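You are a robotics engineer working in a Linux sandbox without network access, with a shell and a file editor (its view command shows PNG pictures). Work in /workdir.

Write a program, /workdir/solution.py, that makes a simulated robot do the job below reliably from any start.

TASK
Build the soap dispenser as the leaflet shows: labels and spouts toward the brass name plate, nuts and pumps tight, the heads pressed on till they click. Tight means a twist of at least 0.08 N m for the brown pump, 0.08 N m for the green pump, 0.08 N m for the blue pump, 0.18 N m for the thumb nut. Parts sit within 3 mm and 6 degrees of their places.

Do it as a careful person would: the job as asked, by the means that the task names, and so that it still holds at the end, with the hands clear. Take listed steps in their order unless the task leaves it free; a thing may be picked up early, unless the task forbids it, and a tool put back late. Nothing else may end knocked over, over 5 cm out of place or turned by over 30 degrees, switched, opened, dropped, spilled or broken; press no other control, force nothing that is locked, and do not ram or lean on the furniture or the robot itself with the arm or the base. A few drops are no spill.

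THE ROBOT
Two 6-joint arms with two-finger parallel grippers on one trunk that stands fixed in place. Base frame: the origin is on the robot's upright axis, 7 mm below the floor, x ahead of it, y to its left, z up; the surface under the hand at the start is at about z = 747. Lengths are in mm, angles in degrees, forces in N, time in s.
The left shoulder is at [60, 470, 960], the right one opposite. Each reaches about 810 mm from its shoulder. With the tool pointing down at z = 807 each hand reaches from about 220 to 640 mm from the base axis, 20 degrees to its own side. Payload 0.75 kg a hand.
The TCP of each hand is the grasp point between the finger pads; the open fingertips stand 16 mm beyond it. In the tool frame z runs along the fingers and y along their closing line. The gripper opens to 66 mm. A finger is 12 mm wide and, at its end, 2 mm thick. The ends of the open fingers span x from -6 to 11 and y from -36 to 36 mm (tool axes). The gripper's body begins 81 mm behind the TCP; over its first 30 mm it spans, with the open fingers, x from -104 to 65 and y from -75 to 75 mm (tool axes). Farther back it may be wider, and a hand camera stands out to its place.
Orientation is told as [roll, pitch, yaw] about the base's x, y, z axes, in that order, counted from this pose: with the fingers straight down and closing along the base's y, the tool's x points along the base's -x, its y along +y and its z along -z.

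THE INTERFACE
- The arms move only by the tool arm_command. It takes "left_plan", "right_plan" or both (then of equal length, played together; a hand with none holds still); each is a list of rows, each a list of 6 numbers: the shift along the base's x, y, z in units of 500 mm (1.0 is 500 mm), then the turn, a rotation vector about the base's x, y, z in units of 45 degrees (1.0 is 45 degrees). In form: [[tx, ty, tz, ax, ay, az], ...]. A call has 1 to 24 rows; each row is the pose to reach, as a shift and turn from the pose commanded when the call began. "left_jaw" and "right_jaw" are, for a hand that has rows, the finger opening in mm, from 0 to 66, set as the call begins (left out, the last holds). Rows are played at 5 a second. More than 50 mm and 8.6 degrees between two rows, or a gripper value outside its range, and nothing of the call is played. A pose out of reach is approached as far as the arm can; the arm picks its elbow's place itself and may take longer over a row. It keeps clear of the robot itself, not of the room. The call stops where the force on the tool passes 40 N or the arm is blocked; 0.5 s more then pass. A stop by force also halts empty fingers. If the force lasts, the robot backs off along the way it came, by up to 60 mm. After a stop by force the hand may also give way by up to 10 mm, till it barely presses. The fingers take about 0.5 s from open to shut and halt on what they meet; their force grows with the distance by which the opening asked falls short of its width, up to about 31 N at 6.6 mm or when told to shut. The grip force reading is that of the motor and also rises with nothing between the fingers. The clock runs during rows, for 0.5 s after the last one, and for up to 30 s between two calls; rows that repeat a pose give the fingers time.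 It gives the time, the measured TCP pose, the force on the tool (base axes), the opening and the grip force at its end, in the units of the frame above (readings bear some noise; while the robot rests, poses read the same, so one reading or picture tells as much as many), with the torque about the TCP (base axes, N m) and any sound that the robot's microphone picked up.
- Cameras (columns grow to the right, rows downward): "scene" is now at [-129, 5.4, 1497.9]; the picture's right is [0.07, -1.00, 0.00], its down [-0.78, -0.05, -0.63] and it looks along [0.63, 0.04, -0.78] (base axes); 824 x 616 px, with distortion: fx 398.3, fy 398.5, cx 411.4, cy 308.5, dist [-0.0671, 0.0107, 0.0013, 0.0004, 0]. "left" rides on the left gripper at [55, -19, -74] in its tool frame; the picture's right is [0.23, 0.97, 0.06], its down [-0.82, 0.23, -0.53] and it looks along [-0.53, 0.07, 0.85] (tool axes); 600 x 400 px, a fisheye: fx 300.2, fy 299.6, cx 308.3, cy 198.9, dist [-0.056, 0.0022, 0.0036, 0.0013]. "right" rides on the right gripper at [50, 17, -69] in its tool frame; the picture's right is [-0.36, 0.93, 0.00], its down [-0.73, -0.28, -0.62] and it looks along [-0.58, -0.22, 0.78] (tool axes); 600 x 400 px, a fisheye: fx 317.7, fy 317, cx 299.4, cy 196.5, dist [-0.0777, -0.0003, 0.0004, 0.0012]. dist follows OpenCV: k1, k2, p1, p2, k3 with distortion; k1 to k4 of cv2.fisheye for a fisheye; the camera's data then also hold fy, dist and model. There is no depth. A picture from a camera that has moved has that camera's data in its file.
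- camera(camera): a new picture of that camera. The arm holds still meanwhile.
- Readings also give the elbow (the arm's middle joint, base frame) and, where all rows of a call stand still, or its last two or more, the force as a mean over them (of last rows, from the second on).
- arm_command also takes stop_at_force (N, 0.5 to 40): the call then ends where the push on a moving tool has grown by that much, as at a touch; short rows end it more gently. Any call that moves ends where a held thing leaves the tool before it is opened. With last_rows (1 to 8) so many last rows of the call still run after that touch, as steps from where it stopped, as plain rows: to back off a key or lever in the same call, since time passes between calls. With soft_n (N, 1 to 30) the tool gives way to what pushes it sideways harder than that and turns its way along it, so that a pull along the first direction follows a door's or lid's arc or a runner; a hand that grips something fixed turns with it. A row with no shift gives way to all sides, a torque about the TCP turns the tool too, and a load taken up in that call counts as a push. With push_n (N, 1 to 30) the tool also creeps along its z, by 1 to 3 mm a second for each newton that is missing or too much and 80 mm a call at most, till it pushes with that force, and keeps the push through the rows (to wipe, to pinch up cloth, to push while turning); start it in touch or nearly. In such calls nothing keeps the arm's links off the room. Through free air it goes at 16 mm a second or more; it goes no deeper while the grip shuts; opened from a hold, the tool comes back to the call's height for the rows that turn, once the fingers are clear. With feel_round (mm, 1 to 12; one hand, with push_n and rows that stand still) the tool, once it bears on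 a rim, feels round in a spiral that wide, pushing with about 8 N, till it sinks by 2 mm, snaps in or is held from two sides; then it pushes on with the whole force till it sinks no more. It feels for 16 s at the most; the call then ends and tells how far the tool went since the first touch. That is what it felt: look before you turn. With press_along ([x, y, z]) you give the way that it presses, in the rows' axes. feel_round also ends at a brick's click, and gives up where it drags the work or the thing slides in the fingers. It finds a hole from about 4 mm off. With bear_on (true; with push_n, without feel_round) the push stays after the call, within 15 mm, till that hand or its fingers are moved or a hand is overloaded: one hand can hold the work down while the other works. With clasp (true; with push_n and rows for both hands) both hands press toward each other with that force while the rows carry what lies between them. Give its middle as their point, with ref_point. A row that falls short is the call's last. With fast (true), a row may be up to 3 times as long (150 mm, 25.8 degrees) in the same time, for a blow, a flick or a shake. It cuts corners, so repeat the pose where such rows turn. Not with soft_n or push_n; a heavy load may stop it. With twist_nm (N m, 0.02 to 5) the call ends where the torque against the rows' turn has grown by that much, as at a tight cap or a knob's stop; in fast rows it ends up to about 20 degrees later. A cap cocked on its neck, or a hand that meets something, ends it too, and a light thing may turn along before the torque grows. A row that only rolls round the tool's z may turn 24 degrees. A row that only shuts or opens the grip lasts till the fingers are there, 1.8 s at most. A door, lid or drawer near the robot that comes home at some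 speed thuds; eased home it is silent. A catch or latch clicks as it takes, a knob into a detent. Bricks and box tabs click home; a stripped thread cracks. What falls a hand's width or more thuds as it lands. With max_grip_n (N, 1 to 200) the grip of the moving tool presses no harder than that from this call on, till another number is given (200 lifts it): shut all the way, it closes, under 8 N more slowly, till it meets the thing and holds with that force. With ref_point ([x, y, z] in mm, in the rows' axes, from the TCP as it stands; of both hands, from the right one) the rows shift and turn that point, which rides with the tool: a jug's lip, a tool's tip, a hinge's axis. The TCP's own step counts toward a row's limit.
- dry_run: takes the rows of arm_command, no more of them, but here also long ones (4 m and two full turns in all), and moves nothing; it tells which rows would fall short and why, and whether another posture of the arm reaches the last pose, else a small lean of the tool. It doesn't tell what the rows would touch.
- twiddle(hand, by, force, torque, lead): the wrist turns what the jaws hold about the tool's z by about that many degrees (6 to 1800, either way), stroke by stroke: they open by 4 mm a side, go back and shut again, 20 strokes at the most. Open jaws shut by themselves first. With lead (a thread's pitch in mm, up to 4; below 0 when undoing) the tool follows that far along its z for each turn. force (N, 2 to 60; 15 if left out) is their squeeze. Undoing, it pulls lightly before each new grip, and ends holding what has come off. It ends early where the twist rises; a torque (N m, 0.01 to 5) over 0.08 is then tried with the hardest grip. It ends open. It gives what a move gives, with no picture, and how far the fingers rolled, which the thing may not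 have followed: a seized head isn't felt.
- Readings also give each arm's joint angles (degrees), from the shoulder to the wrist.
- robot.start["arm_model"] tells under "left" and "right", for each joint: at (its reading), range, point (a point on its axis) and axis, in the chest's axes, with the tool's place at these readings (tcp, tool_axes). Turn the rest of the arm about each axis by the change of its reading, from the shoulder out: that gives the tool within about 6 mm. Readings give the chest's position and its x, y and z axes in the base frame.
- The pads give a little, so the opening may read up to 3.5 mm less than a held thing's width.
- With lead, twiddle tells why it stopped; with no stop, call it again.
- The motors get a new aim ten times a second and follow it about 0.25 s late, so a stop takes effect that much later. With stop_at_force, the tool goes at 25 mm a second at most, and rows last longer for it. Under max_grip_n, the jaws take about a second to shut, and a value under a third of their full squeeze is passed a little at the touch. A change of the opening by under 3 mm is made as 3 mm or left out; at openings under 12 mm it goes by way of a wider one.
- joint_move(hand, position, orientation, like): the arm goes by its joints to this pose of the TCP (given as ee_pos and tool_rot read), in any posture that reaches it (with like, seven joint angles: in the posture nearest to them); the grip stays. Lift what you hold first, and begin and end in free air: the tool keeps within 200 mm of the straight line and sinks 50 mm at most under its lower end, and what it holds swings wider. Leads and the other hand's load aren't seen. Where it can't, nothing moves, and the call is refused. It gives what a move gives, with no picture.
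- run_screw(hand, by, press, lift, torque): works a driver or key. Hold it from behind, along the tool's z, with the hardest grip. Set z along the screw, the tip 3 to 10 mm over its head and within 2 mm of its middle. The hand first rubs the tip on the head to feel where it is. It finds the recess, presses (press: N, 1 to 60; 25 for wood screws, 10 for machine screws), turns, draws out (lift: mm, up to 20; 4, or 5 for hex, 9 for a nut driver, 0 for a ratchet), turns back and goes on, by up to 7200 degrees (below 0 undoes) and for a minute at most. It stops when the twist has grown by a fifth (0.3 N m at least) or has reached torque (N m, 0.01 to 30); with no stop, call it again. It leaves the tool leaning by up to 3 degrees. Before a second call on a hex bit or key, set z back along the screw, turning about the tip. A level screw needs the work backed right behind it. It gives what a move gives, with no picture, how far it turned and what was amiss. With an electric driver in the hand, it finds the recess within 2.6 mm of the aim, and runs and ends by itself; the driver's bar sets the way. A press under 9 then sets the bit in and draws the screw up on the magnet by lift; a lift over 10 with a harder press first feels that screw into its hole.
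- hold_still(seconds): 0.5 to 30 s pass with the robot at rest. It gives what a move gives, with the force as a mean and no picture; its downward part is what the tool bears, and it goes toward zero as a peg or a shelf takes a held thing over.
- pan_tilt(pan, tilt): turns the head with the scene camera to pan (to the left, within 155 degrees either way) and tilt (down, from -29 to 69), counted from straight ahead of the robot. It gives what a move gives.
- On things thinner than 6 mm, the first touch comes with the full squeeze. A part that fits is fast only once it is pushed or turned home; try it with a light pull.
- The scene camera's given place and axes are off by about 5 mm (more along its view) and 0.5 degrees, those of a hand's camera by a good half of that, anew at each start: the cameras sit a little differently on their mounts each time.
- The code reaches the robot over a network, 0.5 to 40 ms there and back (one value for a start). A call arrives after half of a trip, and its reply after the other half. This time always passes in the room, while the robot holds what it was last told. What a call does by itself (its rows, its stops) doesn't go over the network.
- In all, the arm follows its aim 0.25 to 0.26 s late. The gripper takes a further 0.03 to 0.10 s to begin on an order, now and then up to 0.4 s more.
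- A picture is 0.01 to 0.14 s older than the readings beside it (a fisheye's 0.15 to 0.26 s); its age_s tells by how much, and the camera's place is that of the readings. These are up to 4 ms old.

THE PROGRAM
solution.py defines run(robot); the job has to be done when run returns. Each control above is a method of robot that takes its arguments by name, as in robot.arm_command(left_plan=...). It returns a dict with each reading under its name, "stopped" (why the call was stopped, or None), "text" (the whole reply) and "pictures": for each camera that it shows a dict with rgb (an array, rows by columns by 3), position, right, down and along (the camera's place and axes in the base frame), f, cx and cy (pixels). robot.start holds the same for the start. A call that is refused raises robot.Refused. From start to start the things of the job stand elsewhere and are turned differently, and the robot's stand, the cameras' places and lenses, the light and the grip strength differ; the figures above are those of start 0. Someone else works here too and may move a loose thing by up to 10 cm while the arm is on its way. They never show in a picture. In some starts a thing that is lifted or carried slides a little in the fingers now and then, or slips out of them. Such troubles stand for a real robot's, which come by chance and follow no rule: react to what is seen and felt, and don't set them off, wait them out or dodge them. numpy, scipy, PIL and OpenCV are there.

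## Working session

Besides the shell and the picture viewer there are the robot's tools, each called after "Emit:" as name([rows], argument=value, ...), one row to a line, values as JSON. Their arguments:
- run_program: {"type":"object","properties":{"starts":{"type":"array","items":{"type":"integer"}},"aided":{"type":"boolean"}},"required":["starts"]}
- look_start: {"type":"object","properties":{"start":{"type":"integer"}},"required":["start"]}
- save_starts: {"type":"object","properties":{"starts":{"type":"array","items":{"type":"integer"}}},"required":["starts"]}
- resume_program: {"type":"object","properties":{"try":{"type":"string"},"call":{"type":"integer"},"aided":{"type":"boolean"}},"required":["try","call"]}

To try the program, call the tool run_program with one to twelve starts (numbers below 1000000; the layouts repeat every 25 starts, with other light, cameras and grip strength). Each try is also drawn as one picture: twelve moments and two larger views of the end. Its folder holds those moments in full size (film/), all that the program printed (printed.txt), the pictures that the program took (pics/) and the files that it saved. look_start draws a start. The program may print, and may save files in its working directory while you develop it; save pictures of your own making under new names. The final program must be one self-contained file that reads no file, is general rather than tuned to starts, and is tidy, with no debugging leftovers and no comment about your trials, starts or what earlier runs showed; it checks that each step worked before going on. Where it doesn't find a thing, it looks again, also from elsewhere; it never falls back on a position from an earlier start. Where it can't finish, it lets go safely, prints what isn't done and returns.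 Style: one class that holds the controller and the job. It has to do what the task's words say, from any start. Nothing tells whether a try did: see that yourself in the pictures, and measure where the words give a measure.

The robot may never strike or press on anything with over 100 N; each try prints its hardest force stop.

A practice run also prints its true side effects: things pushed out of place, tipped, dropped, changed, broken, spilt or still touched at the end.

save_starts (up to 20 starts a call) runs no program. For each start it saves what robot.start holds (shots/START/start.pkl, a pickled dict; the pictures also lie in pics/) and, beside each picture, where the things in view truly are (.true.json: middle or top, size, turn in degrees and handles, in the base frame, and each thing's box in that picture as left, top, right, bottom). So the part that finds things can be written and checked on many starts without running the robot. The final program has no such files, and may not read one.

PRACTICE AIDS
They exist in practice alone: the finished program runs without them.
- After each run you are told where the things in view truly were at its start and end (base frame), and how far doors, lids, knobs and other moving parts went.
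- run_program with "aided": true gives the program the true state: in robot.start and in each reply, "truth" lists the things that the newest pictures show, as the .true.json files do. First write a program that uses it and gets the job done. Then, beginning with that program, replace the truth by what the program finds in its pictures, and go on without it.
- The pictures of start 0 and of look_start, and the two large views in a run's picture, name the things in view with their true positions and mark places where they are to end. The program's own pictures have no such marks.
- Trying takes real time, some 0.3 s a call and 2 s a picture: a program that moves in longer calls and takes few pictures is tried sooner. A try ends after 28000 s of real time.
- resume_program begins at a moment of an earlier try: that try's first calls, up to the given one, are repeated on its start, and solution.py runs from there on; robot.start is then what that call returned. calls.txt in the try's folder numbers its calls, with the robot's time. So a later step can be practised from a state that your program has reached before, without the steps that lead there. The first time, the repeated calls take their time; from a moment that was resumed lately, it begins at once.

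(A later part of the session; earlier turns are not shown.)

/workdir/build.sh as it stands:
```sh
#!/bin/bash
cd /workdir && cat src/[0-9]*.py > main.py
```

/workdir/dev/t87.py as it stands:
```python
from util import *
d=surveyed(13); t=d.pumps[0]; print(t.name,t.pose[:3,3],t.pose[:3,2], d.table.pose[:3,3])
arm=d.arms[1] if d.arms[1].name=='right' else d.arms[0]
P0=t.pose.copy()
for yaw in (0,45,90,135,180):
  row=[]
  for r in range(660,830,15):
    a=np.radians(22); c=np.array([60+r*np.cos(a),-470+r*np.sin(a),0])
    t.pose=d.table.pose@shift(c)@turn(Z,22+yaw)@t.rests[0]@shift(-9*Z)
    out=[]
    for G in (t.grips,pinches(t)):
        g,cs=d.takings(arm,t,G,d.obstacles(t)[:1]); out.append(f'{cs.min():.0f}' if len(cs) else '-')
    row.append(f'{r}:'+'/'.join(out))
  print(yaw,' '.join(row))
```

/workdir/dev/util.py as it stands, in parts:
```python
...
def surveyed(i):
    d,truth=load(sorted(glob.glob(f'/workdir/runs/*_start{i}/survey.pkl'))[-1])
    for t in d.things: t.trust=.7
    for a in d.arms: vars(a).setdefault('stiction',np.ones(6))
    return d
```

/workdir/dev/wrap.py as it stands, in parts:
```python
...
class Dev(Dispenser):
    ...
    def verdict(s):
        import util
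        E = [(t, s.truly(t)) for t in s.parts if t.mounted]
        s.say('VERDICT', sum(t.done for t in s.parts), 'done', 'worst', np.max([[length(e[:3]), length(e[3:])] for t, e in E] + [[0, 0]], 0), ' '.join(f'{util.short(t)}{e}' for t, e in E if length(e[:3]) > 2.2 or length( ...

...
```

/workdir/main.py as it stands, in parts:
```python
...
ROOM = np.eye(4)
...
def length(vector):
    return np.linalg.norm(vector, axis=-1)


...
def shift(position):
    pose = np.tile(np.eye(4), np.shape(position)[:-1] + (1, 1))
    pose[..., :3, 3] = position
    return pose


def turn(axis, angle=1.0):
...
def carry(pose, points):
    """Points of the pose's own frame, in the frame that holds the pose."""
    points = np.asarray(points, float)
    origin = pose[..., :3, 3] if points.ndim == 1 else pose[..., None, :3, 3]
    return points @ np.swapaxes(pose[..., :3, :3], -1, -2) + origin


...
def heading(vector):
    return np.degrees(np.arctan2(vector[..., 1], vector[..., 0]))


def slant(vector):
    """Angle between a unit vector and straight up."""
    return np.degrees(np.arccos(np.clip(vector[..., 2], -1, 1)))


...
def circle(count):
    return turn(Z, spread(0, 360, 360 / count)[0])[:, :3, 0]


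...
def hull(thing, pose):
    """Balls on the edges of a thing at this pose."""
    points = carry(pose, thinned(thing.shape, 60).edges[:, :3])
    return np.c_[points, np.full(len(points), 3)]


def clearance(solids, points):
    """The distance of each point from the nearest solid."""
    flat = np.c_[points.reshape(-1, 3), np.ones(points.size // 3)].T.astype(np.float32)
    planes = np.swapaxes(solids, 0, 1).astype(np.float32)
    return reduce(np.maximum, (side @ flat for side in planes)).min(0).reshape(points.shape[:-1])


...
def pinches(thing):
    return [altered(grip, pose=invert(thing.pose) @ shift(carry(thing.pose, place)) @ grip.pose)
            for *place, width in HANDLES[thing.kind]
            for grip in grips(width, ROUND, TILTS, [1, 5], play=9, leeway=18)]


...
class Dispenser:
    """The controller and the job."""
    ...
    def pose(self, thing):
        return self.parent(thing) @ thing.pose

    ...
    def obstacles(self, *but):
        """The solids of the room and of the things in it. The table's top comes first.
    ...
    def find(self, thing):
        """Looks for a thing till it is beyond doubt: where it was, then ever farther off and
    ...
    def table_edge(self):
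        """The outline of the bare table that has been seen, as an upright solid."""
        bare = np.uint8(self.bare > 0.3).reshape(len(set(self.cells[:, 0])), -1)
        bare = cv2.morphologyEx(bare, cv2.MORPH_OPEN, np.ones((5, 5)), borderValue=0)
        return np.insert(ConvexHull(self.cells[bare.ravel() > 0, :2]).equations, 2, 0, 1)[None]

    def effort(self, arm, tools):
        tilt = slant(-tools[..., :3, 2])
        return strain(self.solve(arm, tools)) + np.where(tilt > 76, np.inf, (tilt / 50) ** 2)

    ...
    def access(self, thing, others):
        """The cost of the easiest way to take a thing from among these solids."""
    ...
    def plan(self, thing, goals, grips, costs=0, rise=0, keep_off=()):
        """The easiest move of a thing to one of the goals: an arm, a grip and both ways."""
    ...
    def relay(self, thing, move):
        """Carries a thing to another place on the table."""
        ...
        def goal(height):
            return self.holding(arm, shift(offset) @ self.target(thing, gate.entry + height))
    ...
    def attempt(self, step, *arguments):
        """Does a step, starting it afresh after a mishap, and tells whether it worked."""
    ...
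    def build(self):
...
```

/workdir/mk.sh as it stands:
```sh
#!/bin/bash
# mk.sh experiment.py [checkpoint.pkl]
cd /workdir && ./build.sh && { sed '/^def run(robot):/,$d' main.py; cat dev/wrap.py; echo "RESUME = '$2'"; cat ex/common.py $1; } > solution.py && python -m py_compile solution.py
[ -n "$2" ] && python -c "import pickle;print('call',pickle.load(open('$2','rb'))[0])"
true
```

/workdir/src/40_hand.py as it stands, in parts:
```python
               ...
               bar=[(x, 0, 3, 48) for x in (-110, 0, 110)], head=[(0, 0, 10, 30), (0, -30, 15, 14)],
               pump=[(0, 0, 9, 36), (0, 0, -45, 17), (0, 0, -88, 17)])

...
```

```bash
cd /workdir && export OMP_NUM_THREADS=1; grep -n "def make_pump" -A10 src/20_shapes.py; grep -n "def circle" -A4 src/*.py; grep -n "def make_bottle" -A12 src/20_shapes.py; grep -n "def make_head" -A10 src/20_shapes.py; cat src/60_moving.py
```

```text
202:def make_pump(paint):
203-    return join(rod(0, 0, 18, 16.15, paint, 2.5), bare(rod(0, 18, 25, 8, paint)),
204-                rod(0, 25, 35.7, 4, PALE, 1.5), rod(0, -14, 0, 5.6, PALE),
205-                rod(0, -98, -19, 2, PALE),
206-                *[crease(*ring) for ring in ((18, 14.5), (18, 8), (25, 8), (35.7, 3))])
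207-
208-
209-def make_head(paint):
210-    return join(knob(0.6, 20, 12.5, 1.8, 0, paint), bore(4.3),
211-                block((-3.9, -35.8, 12.3), (3.9, -11.5, 19.7), paint, 1.5, SILHOUETTE))
212-
src/20_shapes.py:62:def circle(count):
src/20_shapes.py-63-    return turn(Z, spread(0, 360, 360 / count)[0])[:, :3, 0]
src/20_shapes.py-64-
src/20_shapes.py-65-
src/20_shapes.py-66-def rim(centre, radius, up=1, rounding=0, kind=SILHOUETTE):
188:def make_bottle(paint):
189-    body = block((-23.1, -23.1, 0), (23.1, 23.1, 92.7), paint, 3, SILHOUETTE)
190-    return join(repaint(body, (-17, -24, 33), (17, -23, 82), LABEL),
191-                rod(0, 97, 122, 10.5, paint), rim(Z * 122, 8.4, kind=OPENING))
192-
193-
194-def make_bar():
195-    body = block((-132, -20, 0), (132, 20, 6), PALE, kind=SILHOUETTE)
196-    for x in POCKETS:
197-        body.skin = body.skin[length(body.skin[:, :2] - (x, 0)) > 14]
198-    return join(body, *[rim((x, 0, 6), 12.7, kind=OPENING) for x in POCKETS],
199-                *[rim((x, 0, 6), 3.9, kind=OPENING) for x in POSTS])
200-
209:def make_head(paint):
210-    return join(knob(0.6, 20, 12.5, 1.8, 0, paint), bore(4.3),
211-                block((-3.9, -35.8, 12.3), (3.9, -11.5, 19.7), paint, 1.5, SILHOUETTE))
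212-
213-
214-def make_nut():
215-    return join(knob(1.2, 16, 13, 1.5, 0.3, BRASS), bore(3.3))
216-
217-
218-def make_stand():
219-    parts = [block((-95, -24, 102.2), (95, 24, 110), WOOD)]

    # Moving. Paths are lists of joint angles as the arm reads them.

    def solve(self, arm, poses):
        return inverse(invert(arm.root.pose) @ poses @ invert(arm.slack.pose)) - arm.bias

    def obstacles(self, *but):
        """The solids of the room and of the things in it. The table's top comes first.

        The bar's low rest is only known roughly, and gets a wide berth unless that leads nowhere.
        """
        things = [self.solids(thing) for thing in without(self.known(), but) if not thing.hand]
        return np.concatenate([placed(TABLE_TOP, self.table.pose), self.fixtures, *things,
                               *self.bar_rest * (self.mishaps < 3)])

    def balls(self, arm, jaw=0):
        """The balls of a hand and its load."""
        load = hull(arm.load, arm.load.pose) if arm.load else np.zeros((0, 4))
        return np.r_[hand_balls(max(jaw, self.opening(arm))), load]

    def room(self, arm, path, balls, solids):
        """The free distance round the forearm and the hand's balls, at each posture."""
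        elbow, wrist, tool = forward(path + arm.bias)
        forearm = carry(arm.root.pose, np.linspace(wrist, elbow, 5, axis=-2))
        points = np.concatenate([carry(arm.root.pose @ tool, balls[:, :3]), forearm], -2)
        return np.min(clearance(solids, points) - np.r_[balls[:, 3], [40] * 5], -1)

    def band(self, arm, joints):
        return friction(joints)[0] * arm.stiction

    def play(self, arm, path, jaw=None, force=None, **options):
        """Runs a path and tells whether it was stopped.

        The rows aim past each joint's dead band, and past its give under the force.
        """
        start, lag, plan = commanded(arm.joints, arm.lag), arm.lag, [np.zeros(6)]
        for before, joints in zip([arm.joints, *path], path):
            band = self.band(arm, joints)
            moves = abs(joints - before) > 0.02
            lag = np.where(moves, np.sign(joints - before) * band, np.clip(lag, -band, band))
            if force is not None:
                lag = give(joints, force)
            step = gap(commanded(joints, lag), start)
            count = int(max(length((step - plan[-1]).reshape(2, 3)) / (47, 8.1))) + 1
            plan += list(np.linspace(plan[-1], step, count + 1)[1:])
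        if jaw is not None:
            options[f"{arm.name}_jaw"] = float(jaw)
        return self.send(arm, plan[1:], path[-1] + lag, **options)

    def send(self, arm, steps, aim, **options):
        """Plays steps from the commanded pose, which end with the joints aimed at these angles."""
        plan = np.array([*steps[:23], steps[:24][-1]]) / np.repeat([500, 45], 3)
        reply = self.call("arm_command", **{f"{arm.name}_plan": plan.tolist()}, **options)
        stopped = bool(reply["stopped"]) or "out of reach" in reply["text"] or len(steps) > 24
        arm.lag = -friction(arm.joints)[1] * bool(reply["stopped"]) if stopped else aim - arm.joints
        return stopped

    def roll(self, arm, angle, pace=23, pitch=0, **options):
        """Turns the wrist alone to an angle, following a thread. Tells whether it was stopped."""
        start, by = commanded(arm.joints, arm.lag), angle - arm.joints[5] - arm.lag[5]
        step = np.r_[start[:3, 2] * pitch / 360, start[:3, 2]] * by
        aim = inverse(nudge(start, step)) - friction(arm.joints)[1]
        steps = np.linspace(0 * step, step, int(abs(by) / pace) + 2)[1:]
        return self.send(arm, steps, aim, **options)

    def swing(self, arm, path, jaw=None):
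        """Runs a path through free air. What the joints fall short shows their friction."""
        before = arm.lag / self.band(arm, arm.joints)
        if arm.load and self.empty(arm):
            raise RuntimeError(f"the {arm.load.name} has slipped out of the fingers")
        if self.play(arm, path, jaw):
            raise RuntimeError(f"the {arm.name} arm was stopped: {self.reading['stopped']}")
        if self.bearing(arm) > 15:
            raise RuntimeError(f"the {arm.name} hand has come down on something")
        band, short = self.band(arm, arm.joints), path[-1] - arm.joints
        change = (arm.lag - short) / band - np.clip(before, -1, 1)
        if length(path[-1] - path[0]) < 15 and abs(before[1]) < 1.5:
            learnt = 0.5 * short * change / (change ** 2 + 1) / np.maximum(band, 0.5)
            arm.stiction = np.clip(arm.stiction * np.exp(np.clip(learnt, -0.2, 0.2)), 0.6, 2.2)
        arm.lag = np.clip(arm.lag, -band, band)

    def stay(self, arm, rows=1, **options):
        """Holds the commanded pose, while the fingers or a push do their work."""
        options[f"{arm.name}_plan"] = [[0.0] * 6] * rows
        return self.call("arm_command", **options)

    def jaw(self, arm, opening, **options):
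        self.stay(arm, 3, **{f"{arm.name}_jaw": float(opening)}, **options)

    def push(self, arm, joints, force):
        self.play(arm, [joints] * 3, force=-Z * force)

    def line(self, arm, goal, pace=20, excess=8):
        """A straight path to a tool pose, with so many mm to a row."""
        step = gap(goal, self.tool(arm))
        count = int(np.clip(max(length(step[:3]) / pace, length(step[3:]) / 5) + 1, 1, 20))
        path = self.solve(arm, nudge(self.tool(arm), np.linspace(0 * step, step, count + 1)[1:]))
        if headroom(path).min() < -excess:
            raise RuntimeError(f"the {arm.name} hand can't reach its goal")
        return path

    def glide(self, arm, goal, pace=20):
        self.swing(arm, self.line(arm, goal, pace))

    def trim(self, arm, goal, tip=ROOM):
        """Corrects a small sideways miss of a point of the tool without the sticky shoulder."""
        joints, weights = arm.joints + arm.bias, np.array([1, 1, 0.2, 0.7, 0.7, 1.5])
        here = self.tool(arm) @ tip
        rates = leverage(arm.root.pose, forward(joints)[2], here[:3, 3]) @ jacobian(joints)
        rates = rates * weights[:, None] * (1, 0, 1, 1, 1, 1)
        step = np.linalg.solve(rates.T @ rates + 0.3 * np.eye(6),
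                               rates.T @ (gap(goal @ tip, here) * weights))
        self.swing(arm, [arm.joints + step * (abs(step) > 0.02)])

    def settle(self, arm, goal, tolerance=1.0, pace=20):
        """Creeps up on a tool pose against the friction, or touches down just short of it."""
        for _ in range(6):
            miss = gap(goal, self.tool(arm))
            if self.bearing(arm) > 10 and miss[2] > 0 and length(miss) < 5:
                return self.push(arm, arm.joints, 0)
            if abs(miss[2]) > 1 + tolerance or length(miss) > 5:
                self.glide(arm, goal, pace)
            elif max(length(miss[:2]), length(miss[3:])) > tolerance:
                self.trim(arm, goal)
            else:
                break

    def route(self, arm, goal, jaw):
        """A path to a posture that keeps the arm and its load clear of everything."""
        balls, solids, ends = self.balls(arm, jaw), self.obstacles(), np.array([arm.joints, goal])
        spare, best, found = self.room(arm, ends, balls, solids), None, 0
        for attempt in range(300):
            raising = self.random.uniform(0, min(4 * attempt, 40), (2, 1))
            vias = ends + raising * (0, -1, 0.3, 0, 0.7, 0)
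            vias += self.random.normal(0, min(attempt / 6, 15), (2, 6)) * (0.5, 0, 1, 0.5, 0.7, 1)
            path = through(np.r_[ends[:1], np.clip(vias, LOWEST, HIGHEST), ends[1:]])
            places = forward(refined(path, 3))[2][:, :3, 3]
            needed = np.min(spare[:, None] - 2 + length(places - places[[0, -1], None]) / 5, 0)
            lack = np.max(np.minimum(needed, 35) - self.room(arm, refined(path, 3), balls, solids))
            cost = len(path) + 10 * max(lack, 0)
            if not best or cost < best.cost:
                best = Record(path=path, cost=cost, lack=lack)
            found += lack <= 0
            if found > 3 or (found and not attempt):
                break
        if best.lack > 8:
            raise RuntimeError(f"no free way for the {arm.name} hand")
        return refined(best.path, 2 if arm.load is self.stand else 1)[1:]

    def travel(self, arm, goal, jaw=None):
        """Takes an arm to a posture, after parking the other one."""
        for other in self.arms:
            if other is not arm and not other.parked:
                self.park(other)
        arm.parked = False
        self.follow_route(arm, goal, jaw)

    def follow_route(self, arm, goal, jaw):
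        path, arm.haven = self.route(arm, goal, jaw or 0), None
        for piece in np.array_split(path, len(path) // 17 + 1):
            self.swing(arm, piece, jaw)
        arm.haven = self.tool(arm)[:3, 3]

    def retreat(self, arm):
        """Takes a hand straight back to where its last travel ended."""
        tool = self.tool(arm)
        if arm.haven is not None and length(arm.haven - tool[:3, 3]) > 10:
            self.swing(arm, self.line(arm, shift(arm.haven - tool[:3, 3]) @ tool, 12, excess=13))

    def park(self, arm):
        side = np.sign(arm.shoulder[1, 3])
        self.follow_route(arm, inverse(shift((200, 50 * side, 100)) @ DOWN), None)
        arm.parked = True
```

```bash
cd /workdir && export OMP_NUM_THREADS=1; ./e <<'E'
sub('src/40_hand.py','''pump=[(0, 0, 9, 36), (0, 0, -45, 17), (0, 0, -88, 17)])''','''pump=[(0, 0, 9, 36), (0, 0, -45, 17), (0, 0, -88, 17),
                     *[(x, y, 9, 20) for x, y, _ in 13 * circle(8)]])''')
E
./build.sh; time python dev/t87.py
```

```text
brown pump [ 695.69 -210.3   762.51] [-0.99 -0.11 -0.  ] [  0.     0.   746.64]
0 660:1/0 675:1/0 690:1/0 705:2/0 720:2/0 735:-/1 750:-/1 765:-/1 780:-/1 795:-/1 810:-/2 825:-/2
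45 660:1/0 675:1/0 690:1/0 705:2/1 720:-/1 735:-/1 750:-/1 765:-/2 780:-/2 795:-/2 810:-/- 825:-/-
90 660:1/1 675:-/1 690:-/1 705:-/1 720:-/2 735:-/2 750:-/4 765:-/- 780:-/- 795:-/- 810:-/- 825:-/-
135 660:1/1 675:1/1 690:1/1 705:2/2 720:-/2 735:-/3 750:-/4 765:-/- 780:-/- 795:-/- 810:-/- 825:-/-
180 660:1/1 675:1/1 690:1/1 705:1/2 720:2/2 735:3/3 750:5/- 765:-/- 780:-/- 795:-/- 810:-/- 825:-/-
real	0m34.786s
user	0m33.605s
sys	0m0.661s
```

```bash
cd /workdir; cat ex/job.py; cat ex/common.py; cat dev/wrap.py; cat sm; grep -n "circle(8)" src/40_hand.py
```

```text
def experiment(d):
    if d.home is not None: d.__class__ = type('R', (Dev,), dict(survey=lambda s: 0))
    if any(p.mounted for p in d.parts):
        d.assemble()
        for step in (d.recover, d.overview, d.restore_stand, d.overview): d.attempt(step)
    else: d.build()
    if d.robot.truth: d.verdict()
def tr(d,name):
    return [(t['centre'],t['yaw'],t['tilt']) for t in d.robot.seen if t['name']==name]
def state(d,a,txt=''):
    r=d.reading; d.say(txt,'t',r['t'],'F',r[a.name+'_force'],'T',r[a.name+'_wrist_torque'],'open',r[a.name+'_opening'])
def extra(d):
    d.say([l for l in d.reading['text'].split('\n') if not l.startswith(('left','right','chest','head','t:'))])


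# ---- development wrapper (not part of the final program)
import sys, pickle, time, os, traceback
sys.path.insert(0, '/workdir/dev')
np.set_printoptions(precision=1, suppress=True, linewidth=200)


LIMITS = [14, 3300]


class Counter:
    def __init__(s, robot, n=0):
        s.r, s.n, s.start, s.Refused, s.truth, s.log = robot, n, robot.start, robot.Refused, {}, []
        s.keep(robot.start)

    def keep(s, o):
        s.seen = o.get('truth', [])
        for t in s.seen:
            key = t['name']
            if 'nut' in key:
                old = [k for k in s.truth if 'nut' in k]
                old.sort(key=lambda k: length(np.subtract(s.truth[k]['centre'], t['centre'])))
                key = 'nut%d' % len(old) if not old or (len(old) < 2 and length(np.subtract(s.truth[old[0]]['centre'], t['centre'])) > 20) else old[0]
            s.truth[key] = t

    def __getattr__(s, name):
        if name.startswith('__'): raise AttributeError(name)
        def f(**k):
            o = getattr(s.r, name)(**k); s.n += 1; s.keep(o)
            s.log.append((s.n, name, {a: b for a, b in k.items()}, {a: b for a, b in o.items() if a != 'pictures'}))
            if o.get('stopped'): print(f'[{s.n}] {name} stopped:', o['stopped'])
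            snd = [l for l in o.get('text', '').split('\n') if 'sound' in l or 'heard' in l]
            if snd: print(f'[{s.n}]', *snd)
            return o
        return f


class Dev(Dispenser):
    def say(s, *a):
        print(f'[{s.robot.n}]', *[np.round(x, 1) if isinstance(x, (float, np.floating)) else x for x in a])

    def note(s, w, *a):
        import util
        if w == 'look':
            v = a[0]; nm = v.arm.name if v.arm else 'scene'
            os.makedirs('o', exist_ok=True)
            cv2.imwrite(f'o/{s.robot.n:04d}.jpg', util.overlay(s, v, 1.5), [cv2.IMWRITE_JPEG_QUALITY, 85])
            pickle.dump((s.robot.n, nm, v.pose, {t.name: s.pose(t) for t in s.known()}, [(s.tool(a), s.opening(a)) for a in s.arms], (v.arm.camera if v.arm else s.scene).tint, s.deck_contrast), open('looks.pkl', 'ab'))
            s.say(nm, ' '.join(f"{util.short(t)}{'?' * (not t.trust)}{t.fit * 100:.0f}" for t in s.known() if t.fit or not t.trust))
        elif w == 'seek':
            if a[2] > .4: s.say('  seek', a[0].name, a[1][:3, 3].round(), (100 * np.array(a[2:])).astype(int))
        elif w == 'begin':
            nm = util.short(a[0])[:-1]
            if not s.mishaps: s.say('BEGIN', a[0].name, 't', s.reading['t']); s.save(nm + 'x' * os.path.exists(nm + '.pkl'))
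        elif w == 'trouble':
            s.troubles = getattr(s, 'troubles', 0) + 1; assert s.troubles < LIMITS[0] and s.reading['t'] < LIMITS[1]
            s.say('TROUBLE', ' < '.join(f.name for f in traceback.extract_tb(sys.exc_info()[2])[:0:-1])); s.save(f'trouble{s.robot.n}')
        elif w == 'jump':
            s.say('  jump', a[0].name, np.array(a[2:]))
        else:
            s.say(w, *[x.name if hasattr(x, 'name') else x for x in a])
            t = a[0] if w == 'seated' else ([x.load for x in s.arms if x.load] + [None])[0] if w in ('sunk', 'pressed', 'line') else None
            if t and s.robot.truth: s.say('   truly', s.truly(t))

    def report(s):
        import util
        m, med, E = util.compare(s, list(s.robot.truth.values()))
        s.say('errors', m, 'median', med, ' '.join(f'{util.short(t)}{e}' for t, e in E if abs(e).max() > 2.5))

    def truly(s, t):
        import util
        T = list(s.robot.truth.values()); B = util.true_pose([u for u in T if 'base' in u['name']][0])
        B[:3, :3] = s.base.pose[:3, :3] if length(gap(B, s.base.pose)[3:]) < 1.5 else B[:3, :3]
        c = [u for u in T + s.robot.seen if util.kind_of(u['name']) == t.kind and util.colour_of(u['name']) in (None, t.paint)]
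        u = min(c, key=lambda u: length(util.true_pose(u)[:3, 3] - s.pose(t)[:3, 3]))
        g = gap(invert(B) @ util.true_pose(u), t.seat); m = {'nut': 1e-9, 'pump': 1e-9, 'bar': 180}.get(t.kind, 360)
        return np.r_[g[:3], u['tilt'], (g[5] + m / 2) % m - m / 2]

    def verdict(s):
        import util
        E = [(t, s.truly(t)) for t in s.parts if t.mounted]
        s.say('VERDICT', sum(t.done for t in s.parts), 'done', 'worst', np.max([[length(e[:3]), length(e[3:])] for t, e in E] + [[0, 0]], 0), ' '.join(f'{util.short(t)}{e}' for t, e in E if length(e[:3]) > 2.2 or length(e[3:]) > 3.5))

    def save(s, name):
        r, s.robot = s.robot, None
        rd, s.reading = s.reading, {k: v for k, v in s.reading.items() if k not in ('pictures', 'truth')}
        kept = [(t, t.grips) for t in s.things]; images = [(a.view, a.view.image) for a in s.arms]
        views = [t.views for t in s.things]
        for t in s.things: t.grips, t.views = None, []
        for v, im in images: v.image = np.zeros(im.shape[:2] + (0,))
        pickle.dump((r.n, r.truth, vars(s)), open(f'{name}.pkl', 'wb'))
        for (t, g), v in zip(kept, views): t.grips, t.views = g, v
        s.robot, s.reading = r, rd
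        s.say('checkpoint', name)


def run(robot):
    t0 = time.time(); out, sys.stdout = sys.stdout, open('dev.txt', 'w', buffering=1)
    if RESUME:
        n, truth, state = pickle.load(open(RESUME, 'rb'))
        d = Dev.__new__(Dev); vars(d).update(state); d.robot = Counter(robot, n); d.robot.truth = truth
        import util; util.upgrade(d)
    else:
        d = Dev(Counter(robot)); pickle.dump(robot.start, open('start.pkl', 'wb'))
    try:
        experiment(d)
    except Exception:
        traceback.print_exc(file=sys.stdout); d.save('crash')
    pickle.dump(d.robot.log, open('log.pkl', 'wb'))
    print('calls', d.robot.n, 'real', round(time.time() - t0), 'sim', d.reading['t'], 'cpu', round(time.process_time())); sys.stdout = out
#!/bin/bash
# sm run : verdicts and troubles
for d in $(ls -d runs/$1_start* | sort -V); do r=$(basename $d); echo "== $r $(grep VERDICT $d/dev.txt | tr -s ' ' | cut -c1-150) $(grep -c Traceback $d/dev.txt)"; grep -A1 '^Trouble' $d/dev.txt | grep -v '^--' | paste - - | sed -E 's/Trouble: (.*)\t(\[[0-9]+\]) TROUBLE (.*)/\2 \1 | \3/; s/; the commanded pose is now the measured one//; s/ < /</g' | uniq -c -f1 | tr -s ' ' | cut -c1-170; done
86:                     *[(x, y, 9, 20) for x, y, _ in 13 * circle(8)]])
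```

```bash
cd /workdir && cat > ex/far.py <<'E'
# practice only: one pump is first laid far out and crosswise, then the whole job is done
def lay_far(d):
    for t in sorted(d.pumps, key=lambda t: d.access(t, d.obstacles(t))):
        cells = d.cells[(d.bare > 0.3) & (d.cells[:, 0] > 600)]
        sh = np.array([a.shoulder[:3, 3] * (1, 1, 0) for a in d.arms]); rel = cells[:, None] * (1, 1, 0) - sh
        k = length(rel).argmin(1); rel = rel[np.arange(len(k)), k]; ok = abs(length(rel) - 722) < 14
        if not ok.any(): d.say('FAR none'); return
        i = d.random.choice(np.flatnonzero(ok), 300)
        spots = d.table.pose @ shift(cells[i]) @ turn(Z, heading(rel[i]) + d.random.choice((90, -90), 300) + d.random.uniform(-15, 15, 300)) @ t.rests[0] @ shift(-9 * Z)
        spin = np.degrees(np.arctan2(*(t.pose[2, :2] * (1, 1))[::-1])); spots = spots @ turn(Z, 180 - spin)
        pts = carry(spots, hull(t, ROOM)[:, :3])
        fine = (clearance(d.obstacles(t)[1:], pts).min(-1) > 25) & (clearance(d.table_edge(), pts).max(-1) < -25)
        move = fine.any() and d.plan(t, shift(2 * Z) @ spots[fine][:40], [g for g in pinches(t) if g.width == 20 and np.isfinite(min(d.effort(a, spots[fine][:40] @ g.pose).min() for a in d.arms))])
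        d.say('FAR', t.name, fine.sum(), bool(move))
        if move:
            d.relay(t, move); d.say('LAID', t.name, move.goal[:3, 3], tr(d, t.name)); d.find(t); return
def experiment(d):
    d.attempt(d.survey); d.attempt(lay_far, d)
    d.__class__ = type('R', (Dev,), dict(survey=lambda s: 0))
    d.build()
    if d.robot.truth: d.verdict()
E
cat > dev/t88.py <<'E'
from util import *
Dispenser.say=lambda s,*a:print(*a); Dispenser.relay=lambda s,t,m:print('relay',m.cost,m.arm.name,slant(-(m.goal@m.grip.pose)[:3,2])); Dispenser.find=lambda s,t:0; tr=lambda *a:0; Dev=Dispenser
exec(open('/workdir/ex/far.py').read())
for i in map(int,sys.argv[1:]): t0=time.time(); print(i); lay_far(surveyed(i)); print(round(time.time()-t0))
E
export OMP_NUM_THREADS=1; (timeout 500 python dev/t88.py 14 15 16 17 > /tmp/a.txt 2>&1 & timeout 500 python dev/t88.py 18 19 20 21 > /tmp/b.txt 2>&1; wait); cat /tmp/a.txt /tmp/b.txt
```

```text
14
FAR blue pump 36 True
relay 5.801007315377786 right 35.98070858125193
LAID blue pump [ 726.61 -233.85  754.58] 0
10
15
FAR green pump 17 True
relay 5.795295920617032 right 45.01897991652704
LAID green pump [674.21 -98.11 755.02] 0
9
16
FAR blue pump 24 True
relay 5.3252659777145 right 36.00610346060778
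LAID blue pump [ 740.84 -263.96  759.64] 0
9
17
FAR green pump 3 False
FAR blue pump 1 False
FAR brown pump 2 False
23
18
FAR green pump 23 True
relay 11.992895516375802 right 54.083467485346084
LAID green pump [601.04   6.92 756.59] 0
9
19
FAR blue pump 6 True
relay 4.574956751030506 right 36.007885881524516
LAID blue pump [ 727.77 -233.56  748.35] 0
9
20
FAR brown pump 38 True
relay 8.389310403054132 right 36.11718186505298
LAID brown pump [ 738.62 -261.11  751.99] 0
10
21
FAR blue pump 7 True
relay 9.957961470154888 right 44.920090185493
LAID blue pump [609.29   7.91 762.26] 0
8
```

```bash
cd /workdir && ./mk.sh ex/far.py
```

```text
(no output)
```

Emit:
run_program(starts=[214,215,216,218,219,220,221,222,223,234], aided=true)

```text
start 214: the program ran to its end; ended at 1811 s after 1093 calls; force stops 0; side effects: none; picture: runs/060_start214/film.png
truly, at the start (base frame, mm): dispenser base middle [500.0, 146.0, 800.0], turned -95.0 degrees; brown bottle middle [524.0, 345.0, 800.0], turned 85.0 degrees; green bottle middle [600.0, 183.0, 800.0], turned -126.0 degrees; blue bottle middle [595.0, 376.0, 800.0], turned 79.0 degrees; lock bar middle [325.0, 423.0, 756.0], turned 106.0 degrees; brown pump middle [500.0, -78.0, 755.0], turned -112.0 degrees; brown pump head middle [345.0, -110.0, 749.0], turned 55.0 degrees; green pump middle [647.0, 69.0, 755.0], turned -66.0 degrees; green pump head middle [301.0, 88.0, 749.0], turned 77.0 degrees; blue pump middle [403.0, 0.0, 755.0], turned -46.0 degrees; blue pump head middle [438.0, -98.0, 749.0], turned -176.0 degrees; thumb nut middle [273.0, -38.0, 747.0], turned -133.0 degrees; thumb nut middle [302.0, -195.0, 747.0], turned -38.0 degrees; pump stand middle [528.0, -178.0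, 794.0], turned -94.0 degrees; bar rest middle [324.0, 421.0, 746.0], turned -100.0 degrees
truly, at the end (base frame, mm): dispenser base middle [454.0, 158.0, 800.0], turned -118.0 degrees; brown bottle middle [483.0, 213.0, 812.0], turned -120.0 degrees; green bottle middle [454.0, 158.0, 812.0], turned -119.0 degrees; blue bottle middle [425.0, 104.0, 812.0], turned -118.0 degrees; lock bar middle [454.0, 158.0, 849.0], turned 63.0 degrees; brown pump middle [483.0, 213.0, 828.0], turned 5.0 degrees; brown pump head middle [472.0, 219.0, 895.0], turned -117.0 degrees; green pump middle [454.0, 158.0, 828.0], turned -24.0 degrees; green pump head middle [443.0, 164.0, 895.0], turned -118.0 degrees; blue pump middle [425.0, 104.0, 828.0], turned -103.0 degrees; blue pump head middle [415.0, 109.0, 895.0], turned -118.0 degrees; thumb nut middle [508.0, 261.0, 860.0], turned -155.0 degrees; thumb nut middle [400.0, 56.0, 860.0], turned 161.0 degrees; bar rest middle [324.0, 421.0, 746.0], turned -100.0 degrees

start 215: the program ran to its end; ended at 188 s after 84 calls; force stops 1, the hardest at 40 N; side effects: ds pump green is still touched; ds stand is still touched; picture: runs/060_start215/film.png
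truly, at the start (base frame, mm): dispenser base middle [521.0, -6.0, 801.0], turned 39.0 degrees; brown bottle middle [509.0, 308.0, 801.0], turned 26.0 degrees; green bottle middle [558.0, 166.0, 801.0], turned -127.0 degrees; blue bottle middle [624.0, 336.0, 801.0], turned -12.0 degrees; lock bar middle [331.0, 279.0, 757.0], turned -41.0 degrees; brown pump middle [609.0, -171.0, 756.0], turned -33.0 degrees; brown pump head middle [463.0, -314.0, 750.0], turned 38.0 degrees; green pump middle [406.0, -449.0, 756.0], turned -105.0 degrees; green pump head middle [377.0, -200.0, 750.0], turned 152.0 degrees; blue pump middle [648.0, -439.0, 755.0], turned -79.0 degrees; blue pump head middle [367.0, -350.0, 750.0], turned 72.0 degrees; thumb nut middle [585.0, -471.0, 748.0], turned -152.0 degrees; thumb nut middle [305.0, 84.0, 748.0], turned 147.0 degrees; bar rest middle [334.0, 274.0, 747.0], turned -60.0 degrees; pump stand middle [611.0, -294.0, 795.0], turned -70.0 degrees
truly, at the end (base frame, mm): dispenser base middle [521.0, -6.0, 801.0], turned 39.0 degrees; brown bottle middle [509.0, 308.0, 801.0], turned 26.0 degrees; green bottle middle [558.0, 166.0, 801.0], turned -127.0 degrees; blue bottle middle [624.0, 336.0, 801.0], turned -12.0 degrees; lock bar middle [331.0, 279.0, 757.0], turned -41.0 degrees; brown pump middle [609.0, -171.0, 756.0], turned -33.0 degrees; brown pump head middle [463.0, -314.0, 750.0], turned 38.0 degrees; green pump middle [673.0, -70.0, 850.0], turned -162.0 degrees; green pump head middle [377.0, -200.0, 750.0], turned 152.0 degrees; blue pump middle [648.0, -439.0, 755.0], turned -79.0 degrees; blue pump head middle [367.0, -350.0, 750.0], turned 72.0 degrees; thumb nut middle [305.0, 84.0, 748.0], turned 147.0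 degrees; leaflet middle [814.0, -35.0, 873.0], turned -80.0 degrees; pump stand middle [610.0, -296.0, 795.0], turned -72.0 degrees; bar rest middle [334.0, 274.0, 747.0], turned -60.0 degrees; coffee spoon middle [191.0, 838.0, 756.0], turned -79.0 degrees

start 216: the program ran to its end; ended at 507 s after 204 calls; force stops 0; side effects: ds pump brown is still touched; picture: runs/060_start216/film.png
truly, at the start (base frame, mm): dispenser base middle [446.0, 85.0, 806.0], turned -172.0 degrees; brown bottle middle [771.0, 318.0, 806.0], turned 67.0 degrees; green bottle middle [569.0, 339.0, 806.0], turned 128.0 degrees; blue bottle middle [687.0, 230.0, 806.0], turned -17.0 degrees; lock bar middle [454.0, 380.0, 762.0], turned 117.0 degrees; brown pump middle [553.0, -80.0, 761.0], turned 33.0 degrees; brown pump head middle [361.0, -187.0, 755.0], turned 153.0 degrees; green pump middle [536.0, -165.0, 761.0], turned 81.0 degrees; green pump head middle [355.0, -85.0, 755.0], turned -39.0 degrees; blue pump middle [369.0, -321.0, 761.0], turned -162.0 degrees; blue pump head middle [260.0, -154.0, 755.0], turned -44.0 degrees; thumb nut middle [387.0, 187.0, 753.0], turned 24.0 degrees; thumb nut middle [308.0, -35.0, 753.0], turned -16.0 degrees; pump stand middle [495.0, -243.0, 800.0], turned -97.0 degrees; bar rest middle [453.0, 382.0, 752.0], turned -81.0 degrees
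truly, at the end (base frame, mm): dispenser base middle [446.0, 85.0, 806.0], turned -172.0 degrees; brown bottle middle [771.0, 318.0, 806.0], turned 67.0 degrees; green bottle middle [569.0, 339.0, 806.0], turned 128.0 degrees; blue bottle middle [687.0, 230.0, 806.0], turned -17.0 degrees; lock bar middle [454.0, 380.0, 762.0], turned 117.0 degrees; brown pump middle [572.0, -97.0, 760.0], turned -55.0 degrees; brown pump head middle [361.0, -187.0, 755.0], turned 153.0 degrees; green pump middle [568.0, -166.0, 761.0], turned -25.0 degrees; green pump head middle [355.0, -85.0, 755.0], turned -39.0 degrees; blue pump middle [369.0, -321.0, 761.0], turned -162.0 degrees; blue pump head middle [260.0, -154.0, 755.0], turned -44.0 degrees; thumb nut middle [387.0, 187.0, 753.0], turned 24.0 degrees; thumb nut middle [308.0, -35.0, 753.0], turned -16.0 degrees; pump stand middle [525.0, -405.0, 800.0], turned -174.0 degrees; leaflet middle [818.0, 26.0, 878.0], turned -103.0 degrees; bar rest middle [453.0, 382.0, 752.0], turned -81.0 degrees

start 218: the program ran to its end; ended at 1806 s after 1166 calls; force stops 1, the hardest at 40 N; side effects: none; picture: runs/060_start218/film.png
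truly, at the start (base frame, mm): dispenser base middle [425.0, 1.0, 802.0], turned -101.0 degrees; brown bottle middle [307.0, -72.0, 803.0], turned 134.0 degrees; green bottle middle [449.0, 209.0, 803.0], turned -89.0 degrees; blue bottle middle [520.0, 191.0, 803.0], turned 147.0 degrees; lock bar middle [320.0, 217.0, 759.0], turned -105.0 degrees; brown pump middle [290.0, -457.0, 758.0], turned 52.0 degrees; brown pump head middle [320.0, -139.0, 752.0], turned 114.0 degrees; green pump middle [440.0, -565.0, 758.0], turned -142.0 degrees; green pump head middle [241.0, -51.0, 752.0], turned 172.0 degrees; blue pump middle [525.0, -376.0, 758.0], turned 36.0 degrees; blue pump head middle [378.0, -474.0, 752.0], turned -142.0 degrees; thumb nut middle [299.0, -295.0, 750.0], turned -8.0 degrees; thumb nut middle [616.0, -444.0, 750.0], turned 13.0 degrees; bar rest middle [320.0, 217.0, 749.0], turned -96.0 degrees; pump stand middle [487.0, -385.0, 797.0], turned -92.0 degrees; leaflet middle [754.0, -101.0, 874.0], turned -88.0 degrees
truly, at the end (base frame, mm): dispenser base middle [360.0, -91.0, 802.0], turned -77.0 degrees; brown bottle middle [346.0, -31.0, 815.0], turned -78.0 degrees; green bottle middle [360.0, -91.0, 815.0], turned -79.0 degrees; blue bottle middle [375.0, -151.0, 815.0], turned -79.0 degrees; lock bar middle [361.0, -91.0, 852.0], turned 103.0 degrees; brown pump middle [346.0, -31.0, 831.0], turned -153.0 degrees; brown pump head middle [335.0, -33.0, 898.0], turned -77.0 degrees; green pump middle [360.0, -91.0, 831.0], turned 15.0 degrees; green pump head middle [349.0, -94.0, 898.0], turned -77.0 degrees; blue pump middle [375.0, -151.0, 831.0], turned 166.0 degrees; blue pump head middle [363.0, -154.0, 898.0], turned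 -76.0 degrees; thumb nut middle [387.0, -204.0, 863.0], turned -5.0 degrees; thumb nut middle [334.0, 22.0, 863.0], turned 178.0 degrees; pump stand middle [485.0, -385.0, 797.0], turned -93.0 degrees; bar rest middle [320.0, 217.0, 749.0], turned -96.0 degrees; coffee spoon middle [258.0, 857.0, 758.0], turned -89.0 degrees

start 219: the program ran to its end; ended at 178 s after 87 calls; force stops 0; side effects: ds pump blue is still touched; picture: runs/060_start219/film.png
truly, at the start (base frame, mm): dispenser base middle [448.0, -1.0, 795.0], turned -13.0 degrees; brown bottle middle [331.0, 215.0, 795.0], turned 179.0 degrees; green bottle middle [395.0, 99.0, 795.0], turned 96.0 degrees; blue bottle middle [624.0, 392.0, 795.0], turned -64.0 degrees; lock bar middle [446.0, 333.0, 751.0], turned 90.0 degrees; brown pump middle [597.0, -376.0, 750.0], turned 16.0 degrees; brown pump head middle [287.0, -383.0, 744.0], turned 41.0 degrees; green pump middle [495.0, -301.0, 750.0], turned -179.0 degrees; green pump head middle [613.0, 67.0, 744.0], turned -69.0 degrees; blue pump middle [306.0, -214.0, 750.0], turned 76.0 degrees; blue pump head middle [462.0, 151.0, 744.0], turned -93.0 degrees; thumb nut middle [398.0, -235.0, 742.0], turned 106.0 degrees; thumb nut middle [355.0, -131.0, 742.0], turned 47.0 degrees; pump stand middle [539.0, -256.0, 789.0], turned -81.0 degrees
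truly, at the end (base frame, mm): dispenser base middle [448.0, -1.0, 795.0], turned -13.0 degrees; brown bottle middle [331.0, 215.0, 795.0], turned 179.0 degrees; green bottle middle [395.0, 99.0, 795.0], turned 96.0 degrees; blue bottle middle [624.0, 392.0, 795.0], turned -64.0 degrees; lock bar middle [446.0, 333.0, 751.0], turned 90.0 degrees; brown pump middle [597.0, -376.0, 750.0], turned 16.0 degrees; brown pump head middle [287.0, -383.0, 744.0], turned 41.0 degrees; green pump middle [495.0, -301.0, 750.0], turned -179.0 degrees; green pump head middle [613.0, 67.0, 744.0], turned -69.0 degrees; blue pump middle [740.0, -261.0, 823.0], turned 134.0 degrees; blue pump head middle [462.0, 151.0, 744.0], turned -93.0 degrees; thumb nut middle [398.0, -235.0, 742.0], turned 106.0 degrees; thumb nut middle [355.0, -131.0, 742.0], turned 47.0 degrees; pump stand middle [539.0, -256.0, 789.0], turned -81.0 degrees; leaflet middle [794.0, 12.0, 867.0], turned -100.0 degrees; bar rest middle [441.0, 332.0, 741.0], turned -92.0 degrees

start 220: the program ran to its end; ended at 1684 s after 1004 calls; force stops 0; side effects: none; picture: runs/060_start220/film.png
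truly, at the start (base frame, mm): dispenser base middle [418.0, 103.0, 798.0], turned -60.0 degrees; brown bottle middle [489.0, 168.0, 799.0], turned 39.0 degrees; green bottle middle [427.0, 406.0, 799.0], turned -28.0 degrees; blue bottle middle [243.0, 230.0, 799.0], turned -81.0 degrees; lock bar middle [281.0, 435.0, 755.0], turned 80.0 degrees; brown pump middle [385.0, -144.0, 754.0], turned -42.0 degrees; brown pump head middle [560.0, 142.0, 748.0], turned -148.0 degrees; green pump middle [516.0, -282.0, 754.0], turned -71.0 degrees; green pump head middle [273.0, 84.0, 748.0], turned -56.0 degrees; blue pump middle [382.0, -65.0, 754.0], turned 9.0 degrees; blue pump head middle [339.0, 20.0, 748.0], turned -171.0 degrees; thumb nut middle [469.0, -112.0, 746.0], turned 34.0 degrees; thumb nut middle [564.0, 67.0, 746.0], turned 155.0 degrees; pump stand middle [616.0, -109.0, 793.0], turned -80.0 degrees; bar rest middle [281.0, 440.0, 745.0], turned -110.0 degrees; leaflet middle [756.0, 264.0, 870.0], turned -79.0 degrees
truly, at the end (base frame, mm): dispenser base middle [353.0, 161.0, 798.0], turned -76.0 degrees; brown bottle middle [338.0, 221.0, 811.0], turned -77.0 degrees; green bottle middle [353.0, 161.0, 811.0], turned -77.0 degrees; blue bottle middle [368.0, 101.0, 811.0], turned -78.0 degrees; lock bar middle [354.0, 160.0, 848.0], turned 103.0 degrees; brown pump middle [338.0, 221.0, 827.0], turned 19.0 degrees; brown pump head middle [326.0, 218.0, 894.0], turned -76.0 degrees; green pump middle [353.0, 161.0, 827.0], turned -113.0 degrees; green pump head middle [341.0, 158.0, 895.0], turned -76.0 degrees; blue pump middle [368.0, 101.0, 827.0], turned -132.0 degrees; blue pump head middle [356.0, 98.0, 894.0], turned -76.0 degrees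; thumb nut middle [380.0, 48.0, 859.0], turned 169.0 degrees; thumb nut middle [326.0, 274.0, 859.0], turned -13.0 degrees; bar rest middle [281.0, 440.0, 745.0], turned -110.0 degrees

start 221: the program ran to its end; ended at 3494 s after 1191 calls; force stops 0; side effects: none; picture: runs/060_start221/film.png
truly, at the start (base frame, mm): dispenser base middle [482.0, 9.0, 806.0], turned -89.0 degrees; brown bottle middle [527.0, 200.0, 806.0], turned 123.0 degrees; green bottle middle [552.0, 434.0, 806.0], turned -133.0 degrees; blue bottle middle [284.0, 245.0, 806.0], turned 137.0 degrees; lock bar middle [415.0, 311.0, 762.0], turned -98.0 degrees; brown pump middle [668.0, -30.0, 761.0], turned 73.0 degrees; brown pump head middle [505.0, -253.0, 755.0], turned -93.0 degrees; green pump middle [411.0, -202.0, 761.0], turned 155.0 degrees; green pump head middle [407.0, -335.0, 755.0], turned -140.0 degrees; blue pump middle [344.0, -255.0, 761.0], turned -33.0 degrees; blue pump head middle [705.0, -386.0, 755.0], turned 138.0 degrees; thumb nut middle [533.0, -351.0, 753.0], turned 170.0 degrees; thumb nut middle [481.0, -364.0, 753.0], turned -119.0 degrees; bar rest middle [410.0, 314.0, 752.0], turned -102.0 degrees; pump stand middle [628.0, -230.0, 800.0], turned -57.0 degrees
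truly, at the end (base frame, mm): dispenser base middle [353.0, -24.0, 806.0], turned -81.0 degrees; brown bottle middle [344.0, 37.0, 818.0], turned -81.0 degrees; green bottle middle [353.0, -23.0, 818.0], turned -81.0 degrees; blue bottle middle [362.0, -85.0, 818.0], turned -82.0 degrees; lock bar middle [352.0, -23.0, 856.0], turned -81.0 degrees; brown pump middle [668.0, -30.0, 761.0], turned 73.0 degrees; brown pump head middle [505.0, -253.0, 755.0], turned -93.0 degrees; green pump middle [620.0, 38.0, 762.0], turned 35.0 degrees; green pump head middle [407.0, -335.0, 755.0], turned -140.0 degrees; blue pump middle [344.0, -255.0, 761.0], turned -33.0 degrees; blue pump head middle [705.0, -386.0, 755.0], turned 138.0 degrees; thumb nut middle [371.0, -138.0, 867.0], turned -127.0 degrees; bar rest middle [410.0, 314.0, 752.0], turned -102.0 degrees; pump stand middle [628.0, -230.0, 800.0], turned -57.0 degrees

start 222: the program ran to its end; ended at 1812 s after 1151 calls; force stops 0; side effects: none; picture: runs/060_start222/film.png
truly, at the start (base frame, mm): dispenser base middle [533.0, 42.0, 802.0], turned -166.0 degrees; brown bottle middle [524.0, 378.0, 803.0], turned 29.0 degrees; green bottle middle [617.0, 163.0, 803.0], turned 170.0 degrees; blue bottle middle [555.0, 248.0, 803.0], turned -63.0 degrees; lock bar middle [320.0, 221.0, 759.0], turned -91.0 degrees; brown pump middle [703.0, -267.0, 758.0], turned -150.0 degrees; brown pump head middle [357.0, -75.0, 752.0], turned -163.0 degrees; green pump middle [570.0, -91.0, 758.0], turned -107.0 degrees; green pump head middle [657.0, 231.0, 752.0], turned -9.0 degrees; blue pump middle [372.0, -173.0, 758.0], turned -177.0 degrees; blue pump head middle [519.0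, -363.0, 752.0], turned -37.0 degrees; thumb nut middle [529.0, -260.0, 750.0], turned 75.0 degrees; thumb nut middle [478.0, 232.0, 750.0], turned 116.0 degrees; bar rest middle [315.0, 221.0, 749.0], turned -83.0 degrees; pump stand middle [602.0, -161.0, 797.0], turned -36.0 degrees
truly, at the end (base frame, mm): dispenser base middle [430.0, 84.0, 802.0], turned -139.0 degrees; brown bottle middle [477.0, 125.0, 815.0], turned -141.0 degrees; green bottle middle [430.0, 84.0, 815.0], turned -141.0 degrees; blue bottle middle [384.0, 44.0, 815.0], turned -141.0 degrees; lock bar middle [430.0, 82.0, 852.0], turned 41.0 degrees; brown pump middle [477.0, 125.0, 831.0], turned -133.0 degrees; brown pump head middle [470.0, 133.0, 898.0], turned -139.0 degrees; green pump middle [430.0, 84.0, 831.0], turned 100.0 degrees; green pump head middle [423.0, 93.0, 898.0], turned -139.0 degrees; blue pump middle [384.0, 44.0, 831.0], turned -38.0 degrees; blue pump head middle [376.0, 53.0, 898.0], turned -139.0 degrees; thumb nut middle [343.0, 8.0, 863.0], turned -40.0 degrees; thumb nut middle [518.0, 160.0, 863.0], turned 102.0 degrees; bar rest middle [315.0, 221.0, 749.0], turned -83.0 degrees

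start 223: the program ran to its end; ended at 1773 s after 1125 calls; force stops 0; side effects: none; picture: runs/060_start223/film.png
truly, at the start (base frame, mm): dispenser base middle [538.0, 32.0, 801.0], turned -96.0 degrees; brown bottle middle [572.0, 293.0, 801.0], turned -148.0 degrees; green bottle middle [686.0, 559.0, 801.0], turned -113.0 degrees; blue bottle middle [604.0, 409.0, 801.0], turned 25.0 degrees; lock bar middle [430.0, 260.0, 757.0], turned 80.0 degrees; brown pump middle [571.0, -392.0, 756.0], turned -75.0 degrees; brown pump head middle [449.0, -92.0, 750.0], turned -57.0 degrees; green pump middle [630.0, -5.0, 756.0], turned 61.0 degrees; green pump head middle [444.0, -6.0, 750.0], turned -141.0 degrees; blue pump middle [329.0, -311.0, 756.0], turned -73.0 degrees; blue pump head middle [358.0, -97.0, 750.0], turned 26.0 degrees; thumb nut middle [498.0, -266.0, 748.0], turned -72.0 degrees; thumb nut middle [348.0, -219.0, 748.0], turned -72.0 degrees; bar rest middle [435.0, 262.0, 747.0], turned -98.0 degrees; pump stand middle [680.0, -220.0, 795.0], turned -155.0 degrees
truly, at the end (base frame, mm): dispenser base middle [570.0, 334.0, 801.0], turned -106.0 degrees; brown bottle middle [588.0, 394.0, 813.0], turned -108.0 degrees; green bottle middle [570.0, 334.0, 813.0], turned -108.0 degrees; blue bottle middle [553.0, 275.0, 813.0], turned -108.0 degrees; lock bar middle [570.0, 336.0, 851.0], turned -106.0 degrees; brown pump middle [588.0, 394.0, 830.0], turned 86.0 degrees; brown pump head middle [576.0, 397.0, 896.0], turned -106.0 degrees; green pump middle [570.0, 334.0, 830.0], turned 114.0 degrees; green pump head middle [559.0, 337.0, 896.0], turned -107.0 degrees; blue pump middle [553.0, 275.0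, 830.0], turned -111.0 degrees; blue pump head middle [542.0, 278.0, 897.0], turned -106.0 degrees; thumb nut middle [603.0, 446.0, 862.0], turned 128.0 degrees; thumb nut middle [538.0, 223.0, 862.0], turned 164.0 degrees; bar rest middle [435.0, 262.0, 747.0], turned -98.0 degrees

start 234: the program ran to its end; ended at 166 s after 83 calls; force stops 0; side effects: ds pump brown is still touched; picture: runs/060_start234/film.png
truly, at the start (base frame, mm): dispenser base middle [459.0, 173.0, 806.0], turned 160.0 degrees; brown bottle middle [529.0, 461.0, 806.0], turned 79.0 degrees; green bottle middle [372.0, 319.0, 806.0], turned 58.0 degrees; blue bottle middle [469.0, 302.0, 806.0], turned 97.0 degrees; lock bar middle [277.0, 366.0, 762.0], turned 80.0 degrees; brown pump middle [344.0, 90.0, 761.0], turned -59.0 degrees; brown pump head middle [263.0, -306.0, 755.0], turned -68.0 degrees; green pump middle [447.0, -380.0, 761.0], turned -81.0 degrees; green pump head middle [309.0, -15.0, 755.0], turned 52.0 degrees; blue pump middle [549.0, 22.0, 761.0], turned -146.0 degrees; blue pump head middle [297.0, -98.0, 755.0], turned -127.0 degrees; thumb nut middle [404.0, -69.0, 753.0], turned 137.0 degrees; thumb nut middle [230.0, 161.0, 753.0], turned 24.0 degrees; bar rest middle [281.0, 368.0, 752.0], turned -104.0 degrees; pump stand middle [544.0, -248.0, 800.0], turned -34.0 degrees; leaflet middle [763.0, 161.0, 878.0], turned -96.0 degrees
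truly, at the end (base frame, mm): dispenser base middle [459.0, 173.0, 806.0], turned 160.0 degrees; brown bottle middle [529.0, 461.0, 806.0], turned 79.0 degrees; green bottle middle [372.0, 319.0, 806.0], turned 58.0 degrees; blue bottle middle [469.0, 302.0, 806.0], turned 97.0 degrees; lock bar middle [277.0, 366.0, 762.0], turned 80.0 degrees; brown pump middle [712.0, -186.0, 829.0], turned -160.0 degrees; brown pump head middle [263.0, -306.0, 755.0], turned -68.0 degrees; green pump middle [447.0, -380.0, 761.0], turned -81.0 degrees; green pump head middle [309.0, -15.0, 755.0], turned 52.0 degrees; blue pump middle [549.0, 22.0, 761.0], turned -146.0 degrees; blue pump head middle [297.0, -98.0, 755.0], turned -127.0 degrees; thumb nut middle [404.0, -69.0, 753.0], turned 137.0 degrees; thumb nut middle [230.0, 161.0, 753.0], turned 24.0 degrees; pump stand middle [544.0, -248.0, 800.0], turned -34.0 degrees; leaflet middle [763.0, 161.0, 878.0], turned -96.0 degrees; bar rest middle [281.0, 368.0, 752.0], turned -104.0 degrees
```

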